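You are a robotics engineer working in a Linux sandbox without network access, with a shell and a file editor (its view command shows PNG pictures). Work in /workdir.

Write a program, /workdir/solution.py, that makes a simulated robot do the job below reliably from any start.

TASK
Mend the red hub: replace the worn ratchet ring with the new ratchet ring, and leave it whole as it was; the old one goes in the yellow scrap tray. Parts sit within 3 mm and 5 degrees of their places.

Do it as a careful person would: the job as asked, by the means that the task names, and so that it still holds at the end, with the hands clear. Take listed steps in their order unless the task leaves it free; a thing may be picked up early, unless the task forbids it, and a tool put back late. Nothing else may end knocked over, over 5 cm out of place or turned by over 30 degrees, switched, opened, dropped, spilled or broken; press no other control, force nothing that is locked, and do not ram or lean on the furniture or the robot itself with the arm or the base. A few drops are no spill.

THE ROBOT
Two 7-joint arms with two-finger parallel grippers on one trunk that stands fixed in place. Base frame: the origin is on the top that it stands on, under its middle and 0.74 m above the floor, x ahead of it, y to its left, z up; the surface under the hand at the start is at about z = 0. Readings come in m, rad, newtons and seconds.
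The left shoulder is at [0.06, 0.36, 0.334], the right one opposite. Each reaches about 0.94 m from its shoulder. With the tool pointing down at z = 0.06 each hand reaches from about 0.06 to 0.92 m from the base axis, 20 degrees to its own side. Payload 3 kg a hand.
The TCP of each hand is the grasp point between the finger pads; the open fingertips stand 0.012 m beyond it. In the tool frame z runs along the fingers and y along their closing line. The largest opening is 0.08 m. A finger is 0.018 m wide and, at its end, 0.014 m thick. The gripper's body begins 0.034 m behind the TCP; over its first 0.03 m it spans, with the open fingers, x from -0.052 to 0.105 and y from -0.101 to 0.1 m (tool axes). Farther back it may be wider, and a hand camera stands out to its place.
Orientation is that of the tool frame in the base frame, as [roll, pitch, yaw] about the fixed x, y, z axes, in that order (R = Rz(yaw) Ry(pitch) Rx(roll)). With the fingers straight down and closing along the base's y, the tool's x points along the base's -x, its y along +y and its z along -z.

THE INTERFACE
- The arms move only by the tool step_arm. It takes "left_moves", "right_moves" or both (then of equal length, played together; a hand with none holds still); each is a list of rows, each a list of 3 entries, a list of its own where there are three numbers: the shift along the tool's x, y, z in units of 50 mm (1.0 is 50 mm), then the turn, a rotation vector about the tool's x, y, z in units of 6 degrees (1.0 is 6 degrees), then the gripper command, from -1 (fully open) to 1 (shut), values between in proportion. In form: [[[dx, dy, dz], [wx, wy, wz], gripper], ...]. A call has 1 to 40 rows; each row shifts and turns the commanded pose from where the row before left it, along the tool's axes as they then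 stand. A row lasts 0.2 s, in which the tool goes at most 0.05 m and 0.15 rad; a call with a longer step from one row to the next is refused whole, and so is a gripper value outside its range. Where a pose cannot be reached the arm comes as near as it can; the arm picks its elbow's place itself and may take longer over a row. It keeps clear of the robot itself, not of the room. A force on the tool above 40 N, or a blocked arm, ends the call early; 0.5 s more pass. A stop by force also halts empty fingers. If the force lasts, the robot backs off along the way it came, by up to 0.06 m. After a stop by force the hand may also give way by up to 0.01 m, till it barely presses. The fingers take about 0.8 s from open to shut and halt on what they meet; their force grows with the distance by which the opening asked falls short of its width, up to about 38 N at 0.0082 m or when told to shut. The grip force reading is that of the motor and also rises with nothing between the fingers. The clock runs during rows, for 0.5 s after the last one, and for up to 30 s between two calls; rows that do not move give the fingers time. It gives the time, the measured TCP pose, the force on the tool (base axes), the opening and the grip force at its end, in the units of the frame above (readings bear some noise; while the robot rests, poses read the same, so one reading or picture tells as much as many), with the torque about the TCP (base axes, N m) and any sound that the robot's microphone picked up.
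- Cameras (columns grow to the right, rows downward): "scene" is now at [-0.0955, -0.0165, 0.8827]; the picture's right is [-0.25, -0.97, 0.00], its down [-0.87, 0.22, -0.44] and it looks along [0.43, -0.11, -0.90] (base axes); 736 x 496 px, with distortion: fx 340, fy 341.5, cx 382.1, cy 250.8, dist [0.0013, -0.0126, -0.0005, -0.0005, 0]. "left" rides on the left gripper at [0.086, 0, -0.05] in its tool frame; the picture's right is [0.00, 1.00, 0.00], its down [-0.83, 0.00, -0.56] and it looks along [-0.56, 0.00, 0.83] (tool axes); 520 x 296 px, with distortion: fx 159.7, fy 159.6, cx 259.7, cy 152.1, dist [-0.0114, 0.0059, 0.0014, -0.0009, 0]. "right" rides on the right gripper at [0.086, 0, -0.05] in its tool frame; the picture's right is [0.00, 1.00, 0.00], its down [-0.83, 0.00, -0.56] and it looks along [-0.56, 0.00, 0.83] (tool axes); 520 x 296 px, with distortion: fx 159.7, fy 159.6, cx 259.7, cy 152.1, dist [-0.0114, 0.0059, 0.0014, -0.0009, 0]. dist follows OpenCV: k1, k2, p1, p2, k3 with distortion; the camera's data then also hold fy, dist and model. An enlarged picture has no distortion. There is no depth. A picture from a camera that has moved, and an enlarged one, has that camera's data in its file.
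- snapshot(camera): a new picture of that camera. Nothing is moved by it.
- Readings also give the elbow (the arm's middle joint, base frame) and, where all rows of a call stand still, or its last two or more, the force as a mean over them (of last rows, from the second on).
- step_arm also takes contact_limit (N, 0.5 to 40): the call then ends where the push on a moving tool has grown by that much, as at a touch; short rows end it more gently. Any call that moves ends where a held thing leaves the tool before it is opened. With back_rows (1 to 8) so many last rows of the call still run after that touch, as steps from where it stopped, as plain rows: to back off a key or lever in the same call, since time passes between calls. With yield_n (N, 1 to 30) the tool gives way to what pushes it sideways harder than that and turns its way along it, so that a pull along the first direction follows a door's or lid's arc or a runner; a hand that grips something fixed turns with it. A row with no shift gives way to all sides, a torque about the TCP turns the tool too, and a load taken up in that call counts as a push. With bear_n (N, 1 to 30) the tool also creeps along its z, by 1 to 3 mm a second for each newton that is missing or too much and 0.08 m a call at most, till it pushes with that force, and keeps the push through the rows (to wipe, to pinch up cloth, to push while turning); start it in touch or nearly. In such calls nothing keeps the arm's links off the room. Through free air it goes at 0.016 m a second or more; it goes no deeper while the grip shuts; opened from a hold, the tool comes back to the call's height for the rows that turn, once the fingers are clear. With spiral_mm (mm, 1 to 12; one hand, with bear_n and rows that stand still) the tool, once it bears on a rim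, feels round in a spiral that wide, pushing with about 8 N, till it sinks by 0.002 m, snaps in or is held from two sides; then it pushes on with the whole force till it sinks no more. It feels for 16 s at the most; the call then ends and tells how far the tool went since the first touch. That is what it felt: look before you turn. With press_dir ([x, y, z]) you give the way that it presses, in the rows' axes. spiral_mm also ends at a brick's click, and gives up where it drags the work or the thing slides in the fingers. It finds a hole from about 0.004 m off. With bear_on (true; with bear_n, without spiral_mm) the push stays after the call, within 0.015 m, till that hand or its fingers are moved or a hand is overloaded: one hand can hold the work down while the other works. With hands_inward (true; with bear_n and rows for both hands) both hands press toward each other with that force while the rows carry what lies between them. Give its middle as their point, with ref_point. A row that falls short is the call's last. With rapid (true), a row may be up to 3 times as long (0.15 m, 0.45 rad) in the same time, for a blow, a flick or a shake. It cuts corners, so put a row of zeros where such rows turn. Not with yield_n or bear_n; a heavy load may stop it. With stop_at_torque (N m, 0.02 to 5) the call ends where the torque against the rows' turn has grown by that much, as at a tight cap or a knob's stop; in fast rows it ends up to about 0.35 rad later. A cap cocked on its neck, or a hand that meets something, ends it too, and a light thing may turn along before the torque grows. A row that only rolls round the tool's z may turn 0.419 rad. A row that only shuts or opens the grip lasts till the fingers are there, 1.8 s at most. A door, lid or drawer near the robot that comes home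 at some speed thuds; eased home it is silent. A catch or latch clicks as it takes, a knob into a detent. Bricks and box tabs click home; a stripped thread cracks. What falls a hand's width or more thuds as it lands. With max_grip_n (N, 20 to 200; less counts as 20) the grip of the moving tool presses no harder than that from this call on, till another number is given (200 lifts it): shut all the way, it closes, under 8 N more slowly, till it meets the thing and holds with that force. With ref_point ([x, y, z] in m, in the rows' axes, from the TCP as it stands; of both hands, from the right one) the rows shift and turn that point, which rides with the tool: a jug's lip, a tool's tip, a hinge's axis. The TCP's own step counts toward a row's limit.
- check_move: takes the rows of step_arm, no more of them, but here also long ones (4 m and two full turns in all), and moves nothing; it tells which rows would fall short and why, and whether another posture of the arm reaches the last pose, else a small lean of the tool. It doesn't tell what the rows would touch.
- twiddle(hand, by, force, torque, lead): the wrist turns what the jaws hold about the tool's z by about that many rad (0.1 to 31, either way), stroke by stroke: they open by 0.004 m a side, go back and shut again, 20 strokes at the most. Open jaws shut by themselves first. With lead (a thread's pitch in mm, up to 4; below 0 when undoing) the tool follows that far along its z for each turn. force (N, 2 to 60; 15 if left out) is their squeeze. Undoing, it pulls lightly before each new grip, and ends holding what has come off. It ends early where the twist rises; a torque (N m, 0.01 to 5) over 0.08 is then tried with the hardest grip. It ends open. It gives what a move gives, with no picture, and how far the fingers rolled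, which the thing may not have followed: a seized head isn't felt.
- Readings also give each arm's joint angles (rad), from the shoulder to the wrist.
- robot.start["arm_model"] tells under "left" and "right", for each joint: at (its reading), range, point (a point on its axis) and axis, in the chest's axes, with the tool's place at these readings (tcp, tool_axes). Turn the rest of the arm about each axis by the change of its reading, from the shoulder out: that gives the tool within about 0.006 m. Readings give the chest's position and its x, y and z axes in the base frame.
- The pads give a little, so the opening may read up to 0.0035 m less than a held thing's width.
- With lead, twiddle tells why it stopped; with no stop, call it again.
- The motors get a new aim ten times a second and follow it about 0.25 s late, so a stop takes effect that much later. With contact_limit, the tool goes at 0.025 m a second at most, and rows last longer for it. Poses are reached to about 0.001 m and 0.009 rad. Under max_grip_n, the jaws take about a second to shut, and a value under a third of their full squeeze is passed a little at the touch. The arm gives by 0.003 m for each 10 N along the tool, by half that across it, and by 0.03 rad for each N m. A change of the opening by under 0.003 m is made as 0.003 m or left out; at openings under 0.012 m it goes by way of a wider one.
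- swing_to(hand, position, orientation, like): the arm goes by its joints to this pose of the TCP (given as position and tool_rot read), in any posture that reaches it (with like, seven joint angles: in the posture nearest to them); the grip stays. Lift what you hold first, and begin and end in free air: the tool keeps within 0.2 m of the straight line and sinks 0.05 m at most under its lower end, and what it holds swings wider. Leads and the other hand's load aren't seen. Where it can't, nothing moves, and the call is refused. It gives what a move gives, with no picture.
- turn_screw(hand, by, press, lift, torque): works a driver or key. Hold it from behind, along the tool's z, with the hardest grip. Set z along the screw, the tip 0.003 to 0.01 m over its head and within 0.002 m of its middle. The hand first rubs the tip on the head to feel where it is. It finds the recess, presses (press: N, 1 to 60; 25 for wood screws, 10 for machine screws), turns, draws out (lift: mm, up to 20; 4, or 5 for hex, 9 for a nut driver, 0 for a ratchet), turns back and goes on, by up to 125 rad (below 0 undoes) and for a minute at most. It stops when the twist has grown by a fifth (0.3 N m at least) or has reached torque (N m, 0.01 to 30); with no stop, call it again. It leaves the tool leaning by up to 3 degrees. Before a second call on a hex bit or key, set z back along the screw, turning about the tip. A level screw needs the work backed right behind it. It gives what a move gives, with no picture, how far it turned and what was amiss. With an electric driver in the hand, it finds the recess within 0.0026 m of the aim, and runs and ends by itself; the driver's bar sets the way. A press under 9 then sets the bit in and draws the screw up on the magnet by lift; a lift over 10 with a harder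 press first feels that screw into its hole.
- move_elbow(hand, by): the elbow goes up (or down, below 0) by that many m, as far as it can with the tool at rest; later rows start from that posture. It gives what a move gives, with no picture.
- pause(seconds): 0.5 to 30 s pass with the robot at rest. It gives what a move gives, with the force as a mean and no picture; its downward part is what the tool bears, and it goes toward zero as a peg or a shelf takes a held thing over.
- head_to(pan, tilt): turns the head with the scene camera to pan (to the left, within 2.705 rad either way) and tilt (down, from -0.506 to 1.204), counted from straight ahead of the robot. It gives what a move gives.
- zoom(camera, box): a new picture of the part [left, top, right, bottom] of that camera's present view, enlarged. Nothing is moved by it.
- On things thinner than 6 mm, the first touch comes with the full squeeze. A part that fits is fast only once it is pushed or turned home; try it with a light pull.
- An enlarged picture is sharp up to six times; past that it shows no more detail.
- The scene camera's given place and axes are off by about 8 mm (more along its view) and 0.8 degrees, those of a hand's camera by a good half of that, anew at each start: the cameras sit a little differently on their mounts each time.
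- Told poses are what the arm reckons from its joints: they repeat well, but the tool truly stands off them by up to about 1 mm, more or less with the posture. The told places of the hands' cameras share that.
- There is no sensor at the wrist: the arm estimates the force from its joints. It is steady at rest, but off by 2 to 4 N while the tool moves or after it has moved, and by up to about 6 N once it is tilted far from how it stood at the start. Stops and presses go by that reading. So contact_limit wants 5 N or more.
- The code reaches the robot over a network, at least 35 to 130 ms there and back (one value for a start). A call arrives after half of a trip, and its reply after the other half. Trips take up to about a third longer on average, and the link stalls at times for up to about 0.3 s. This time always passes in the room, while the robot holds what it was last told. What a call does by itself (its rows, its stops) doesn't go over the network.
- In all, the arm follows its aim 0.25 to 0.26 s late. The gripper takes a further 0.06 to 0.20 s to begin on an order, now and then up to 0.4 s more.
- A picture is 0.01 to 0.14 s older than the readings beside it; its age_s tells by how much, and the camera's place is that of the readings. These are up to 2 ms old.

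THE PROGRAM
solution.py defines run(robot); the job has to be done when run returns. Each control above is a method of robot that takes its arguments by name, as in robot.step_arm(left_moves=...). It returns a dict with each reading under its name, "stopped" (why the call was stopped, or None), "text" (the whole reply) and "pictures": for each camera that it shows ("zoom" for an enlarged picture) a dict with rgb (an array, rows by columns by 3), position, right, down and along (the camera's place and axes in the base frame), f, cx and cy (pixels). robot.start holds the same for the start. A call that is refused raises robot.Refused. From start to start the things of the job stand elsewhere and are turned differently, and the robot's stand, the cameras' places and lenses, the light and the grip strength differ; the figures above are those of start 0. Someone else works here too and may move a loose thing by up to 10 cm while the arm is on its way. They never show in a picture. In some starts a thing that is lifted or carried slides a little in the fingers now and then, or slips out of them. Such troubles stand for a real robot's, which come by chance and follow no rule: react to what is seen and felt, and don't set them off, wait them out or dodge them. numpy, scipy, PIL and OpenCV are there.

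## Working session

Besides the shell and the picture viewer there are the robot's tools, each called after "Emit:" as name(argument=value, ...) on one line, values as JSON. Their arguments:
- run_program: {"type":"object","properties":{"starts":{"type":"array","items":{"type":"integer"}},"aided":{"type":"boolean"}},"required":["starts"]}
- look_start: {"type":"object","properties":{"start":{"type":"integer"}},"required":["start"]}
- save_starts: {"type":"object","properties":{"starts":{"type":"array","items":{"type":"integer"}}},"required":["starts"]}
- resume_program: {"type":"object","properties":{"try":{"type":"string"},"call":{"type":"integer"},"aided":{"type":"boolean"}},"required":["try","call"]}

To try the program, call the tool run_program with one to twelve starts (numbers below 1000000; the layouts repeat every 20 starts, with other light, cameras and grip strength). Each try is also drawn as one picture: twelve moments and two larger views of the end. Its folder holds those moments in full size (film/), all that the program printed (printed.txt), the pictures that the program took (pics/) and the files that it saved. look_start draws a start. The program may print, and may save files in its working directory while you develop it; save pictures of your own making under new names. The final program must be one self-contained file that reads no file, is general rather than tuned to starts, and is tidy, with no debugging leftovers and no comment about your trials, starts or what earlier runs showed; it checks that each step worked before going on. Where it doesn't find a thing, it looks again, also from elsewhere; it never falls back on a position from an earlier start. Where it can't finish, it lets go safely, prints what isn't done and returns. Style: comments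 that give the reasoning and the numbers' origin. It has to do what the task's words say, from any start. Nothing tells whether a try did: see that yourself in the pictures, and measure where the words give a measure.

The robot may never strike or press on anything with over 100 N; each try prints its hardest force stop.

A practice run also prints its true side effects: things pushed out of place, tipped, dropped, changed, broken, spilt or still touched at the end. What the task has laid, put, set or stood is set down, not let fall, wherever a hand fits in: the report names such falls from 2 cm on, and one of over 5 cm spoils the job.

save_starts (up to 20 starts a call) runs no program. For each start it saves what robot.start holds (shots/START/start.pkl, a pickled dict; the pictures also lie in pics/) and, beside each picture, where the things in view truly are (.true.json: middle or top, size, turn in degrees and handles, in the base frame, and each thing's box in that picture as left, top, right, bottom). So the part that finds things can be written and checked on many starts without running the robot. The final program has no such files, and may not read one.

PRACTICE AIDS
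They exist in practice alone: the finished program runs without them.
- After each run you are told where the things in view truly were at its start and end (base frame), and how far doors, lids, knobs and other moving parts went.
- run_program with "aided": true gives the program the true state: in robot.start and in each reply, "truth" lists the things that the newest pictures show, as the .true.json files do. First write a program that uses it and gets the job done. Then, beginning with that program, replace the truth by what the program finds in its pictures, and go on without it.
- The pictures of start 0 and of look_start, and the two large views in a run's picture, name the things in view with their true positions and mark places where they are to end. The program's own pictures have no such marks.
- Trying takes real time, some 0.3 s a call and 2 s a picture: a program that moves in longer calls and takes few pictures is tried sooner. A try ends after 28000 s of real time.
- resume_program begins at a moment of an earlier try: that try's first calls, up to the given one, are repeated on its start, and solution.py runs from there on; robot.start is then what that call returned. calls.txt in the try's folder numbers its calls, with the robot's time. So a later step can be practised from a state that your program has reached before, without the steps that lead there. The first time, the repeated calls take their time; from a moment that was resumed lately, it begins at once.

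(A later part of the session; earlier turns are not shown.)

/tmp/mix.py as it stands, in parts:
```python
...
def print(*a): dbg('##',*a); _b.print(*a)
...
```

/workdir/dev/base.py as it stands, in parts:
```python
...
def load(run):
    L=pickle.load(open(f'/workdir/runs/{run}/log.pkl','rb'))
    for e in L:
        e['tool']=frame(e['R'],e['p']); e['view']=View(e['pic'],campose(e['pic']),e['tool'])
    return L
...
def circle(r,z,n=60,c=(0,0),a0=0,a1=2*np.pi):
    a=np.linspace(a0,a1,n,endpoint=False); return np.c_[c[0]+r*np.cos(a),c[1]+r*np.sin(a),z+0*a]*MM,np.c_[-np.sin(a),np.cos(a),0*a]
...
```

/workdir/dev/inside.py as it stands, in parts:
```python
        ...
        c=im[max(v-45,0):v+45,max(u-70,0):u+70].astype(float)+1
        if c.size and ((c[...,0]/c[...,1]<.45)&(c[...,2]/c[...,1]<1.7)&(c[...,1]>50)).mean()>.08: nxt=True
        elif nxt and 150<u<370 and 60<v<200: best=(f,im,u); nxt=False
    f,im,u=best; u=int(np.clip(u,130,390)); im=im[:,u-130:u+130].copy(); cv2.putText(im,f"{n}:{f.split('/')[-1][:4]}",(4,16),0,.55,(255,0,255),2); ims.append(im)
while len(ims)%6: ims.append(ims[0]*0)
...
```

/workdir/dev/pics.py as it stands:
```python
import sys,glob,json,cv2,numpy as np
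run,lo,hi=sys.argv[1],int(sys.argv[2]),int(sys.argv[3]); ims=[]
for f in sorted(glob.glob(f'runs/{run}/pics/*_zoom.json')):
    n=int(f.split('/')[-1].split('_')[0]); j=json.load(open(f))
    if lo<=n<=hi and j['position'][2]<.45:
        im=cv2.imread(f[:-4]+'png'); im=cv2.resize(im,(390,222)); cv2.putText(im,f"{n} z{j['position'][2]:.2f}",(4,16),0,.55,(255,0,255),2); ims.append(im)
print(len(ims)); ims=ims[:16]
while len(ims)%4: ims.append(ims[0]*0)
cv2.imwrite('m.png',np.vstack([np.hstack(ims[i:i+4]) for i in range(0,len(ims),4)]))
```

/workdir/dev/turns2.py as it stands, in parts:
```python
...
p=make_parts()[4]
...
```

View /workdir/m1.png

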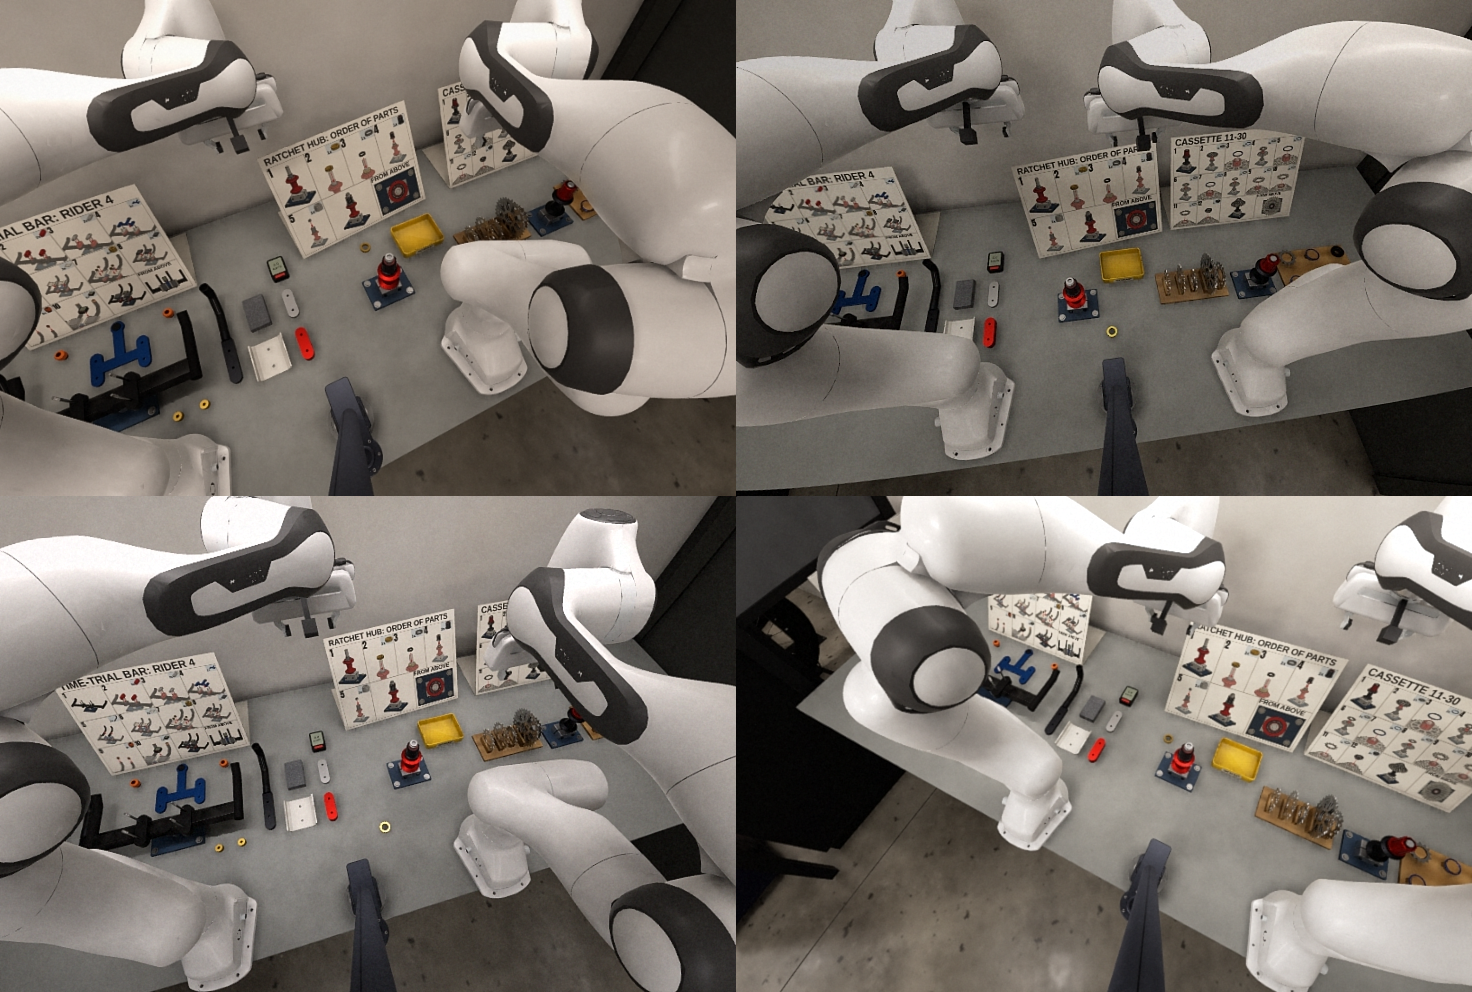

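```bash
cd /workdir && sed -i 's/<.45)/<.55)/; s/>50)).mean()>.08/>35)).mean()>.07/; s/    f,im,u=best;/    if best is None: print("none",n); continue\n    f,im,u=best;/' dev/inside.py && python3 dev/inside.py 039 && cp m.png m1.png; python3 dev/pics.py 039_start82 95 275
```

```text
14
```

View /workdir/m1.png

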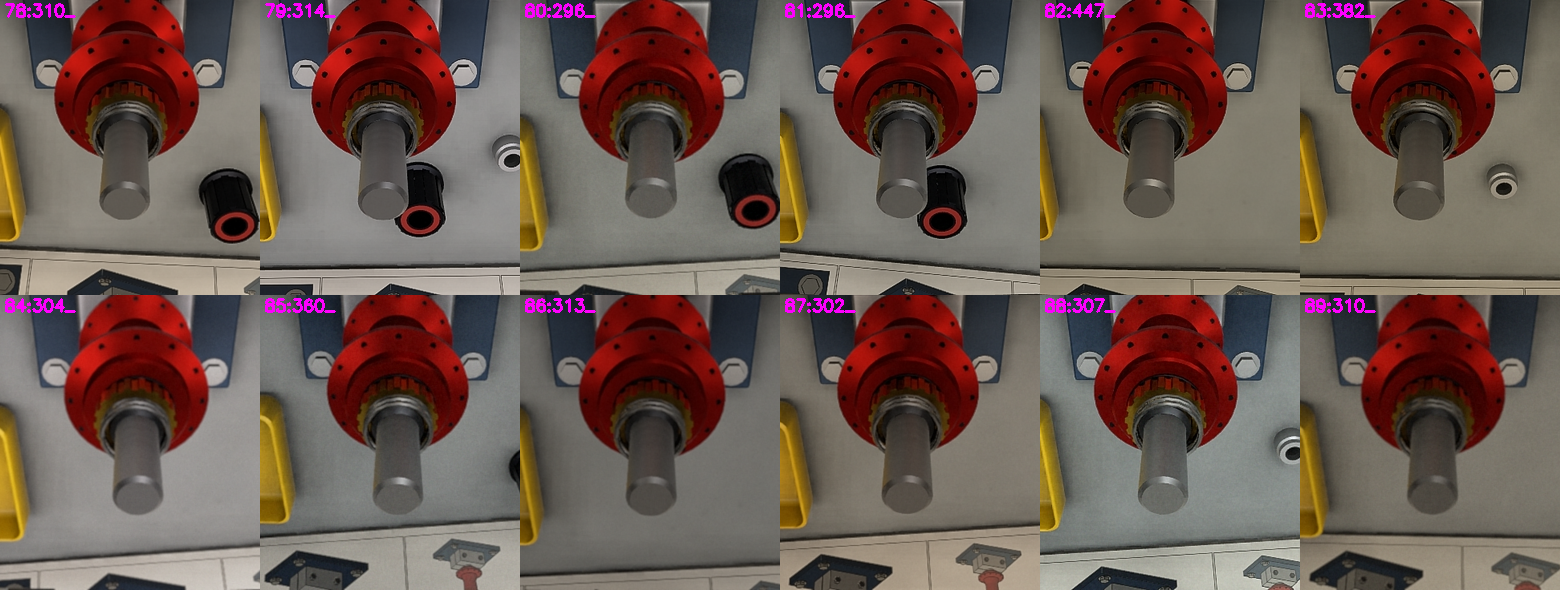

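View /workdir/m.png

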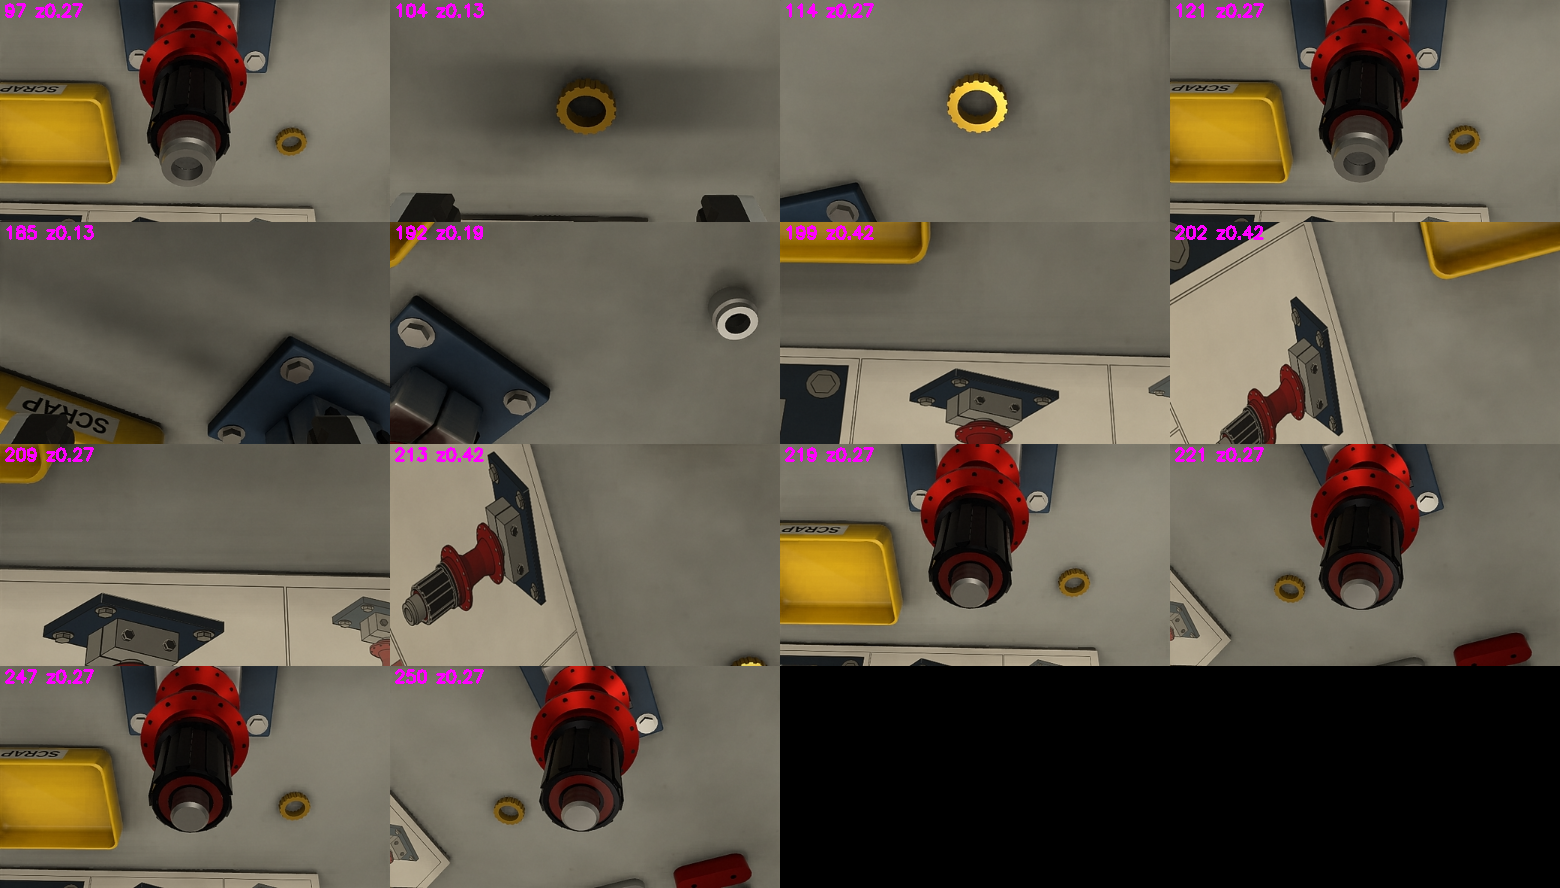

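```bash
cd /workdir && python3 - <<'E'
import json,glob,cv2,numpy as np
d='runs/039_start82/pics/'
def J(n): return json.load(open(f'{d}{n:03d}_zoom.json'))
def ray(j,u,v,z):
    r=np.array(j['along'])+np.array(j['right'])*(u-j['cx'])/j['f']+np.array(j['down'])*(v-j['cy'])/j['f']; p=np.array(j['position']); return p+r*(z-p[2])/r[2]
a=ray(J(192),260,148,.01); b=ray(J(192),(735-390)*4/3,(315-222)*4/3,.01); print(a,b)
ims=[]
for f in sorted(glob.glob(d+'*_zoom.json')):
    n=int(f.split('/')[-1][:3]); j=json.load(open(f)); p=np.array(j['position'])
    if not(130<n<300 and .45<p[2]<.6): continue
    P=lambda x:((lambda q:q[:2]/q[2]*j['f']+[j['cx'],j['cy']])(np.array([j['right'],j['down'],j['along']])@(x-p))).astype(int)
    A,B=P(a),P(b)
    if all(15<x[0]<505 and 15<x[1]<280 for x in (A,B)):
        im=cv2.imread(f[:-4]+'png'); cv2.circle(im,tuple(map(int,A)),20,(0,0,255)); cv2.circle(im,tuple(map(int,B)),20,(0,255,0)); cv2.putText(im,str(n),(4,16),0,.55,(255,0,255),2); ims.append(im)
print(len(ims)); cv2.imwrite('m.png',np.hstack([ims[0],ims[len(ims)//2]]))
E
```

```text
[ 0.28992107 -0.06786081  0.01      ] [ 0.24576558 -0.12714446  0.01      ]
6
```

View /workdir/m.png

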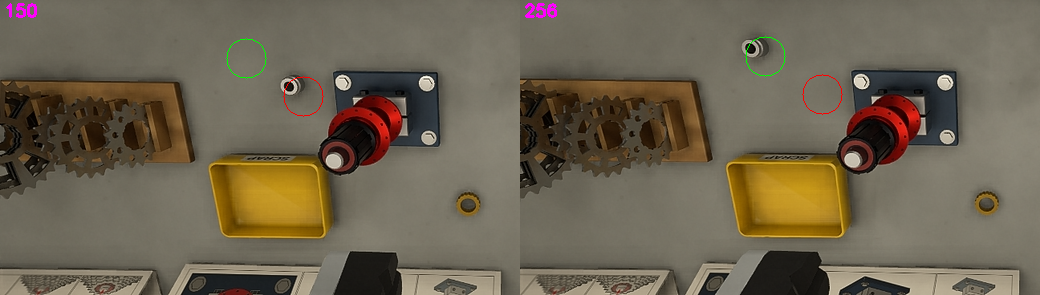

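```bash
cd /workdir && md5sum solution.py /tmp/final_v2.py runs/038_start66/solution.py runs/039_start89/solution.py; grep -n "^import\|^from" solution.py; grep -nE "dbg|#D|open\(|pickle|truth|traceback|TODO|trial|start [0-9]|runs?\b" solution.py; python3 -m pyflakes solution.py 2>&1 | head; python3 - <<'E'
import ast,re,collections
s=open('/workdir/solution.py').read(); t=ast.parse(s)
names=[n.name for n in ast.walk(t) if isinstance(n,(ast.FunctionDef,ast.ClassDef))]+[x.id for n in t.body if isinstance(n,ast.Assign) for g in n.targets for x in ast.walk(g) if isinstance(x,ast.Name)]
c=collections.Counter(re.findall(r'\w+',s)); print('unused',[n for n in names if c[n]<2]); print(len(s.splitlines()),max(map(len,s.splitlines())))
E
grep -h "slipped\|no longer" runs/03[89]_start*/printed.txt | sort | uniq -c; grep -l "slipped\|in the fingers" runs/03[89]_start*/printed.txt
```

```text
0df6e3bff5a37c65b47aca4072ab6652  solution.py
0df6e3bff5a37c65b47aca4072ab6652  /tmp/final_v2.py
0df6e3bff5a37c65b47aca4072ab6652  runs/038_start66/solution.py
0df6e3bff5a37c65b47aca4072ab6652  runs/039_start89/solution.py
13:import collections
14:import contextlib
15:import functools
16:import itertools
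18:import cv2
19:import numpy as np
20:from numpy.linalg import inv, norm
21:from scipy.ndimage import binary_opening, distance_transform_edt
22:from scipy.spatial.transform import Rotation
7:Every place comes from this run's pictures. Each part is measured just before it
232:        """How well the picture's edges run along these (0 for chance, 1 at best),
1989:def run(robot):
python3.13: No module named pyflakes
unused []
1996 109
      1 the end cap is no longer in the fingers
      1 the freehub body is no longer where it was
      1 the new ring is no longer where it was
      4 the part slipped out of the fingers
      1 the spring is no longer where it was
runs/038_start70/printed.txt
runs/038_start77/printed.txt
runs/039_start82/printed.txt
runs/039_start86/printed.txt
```

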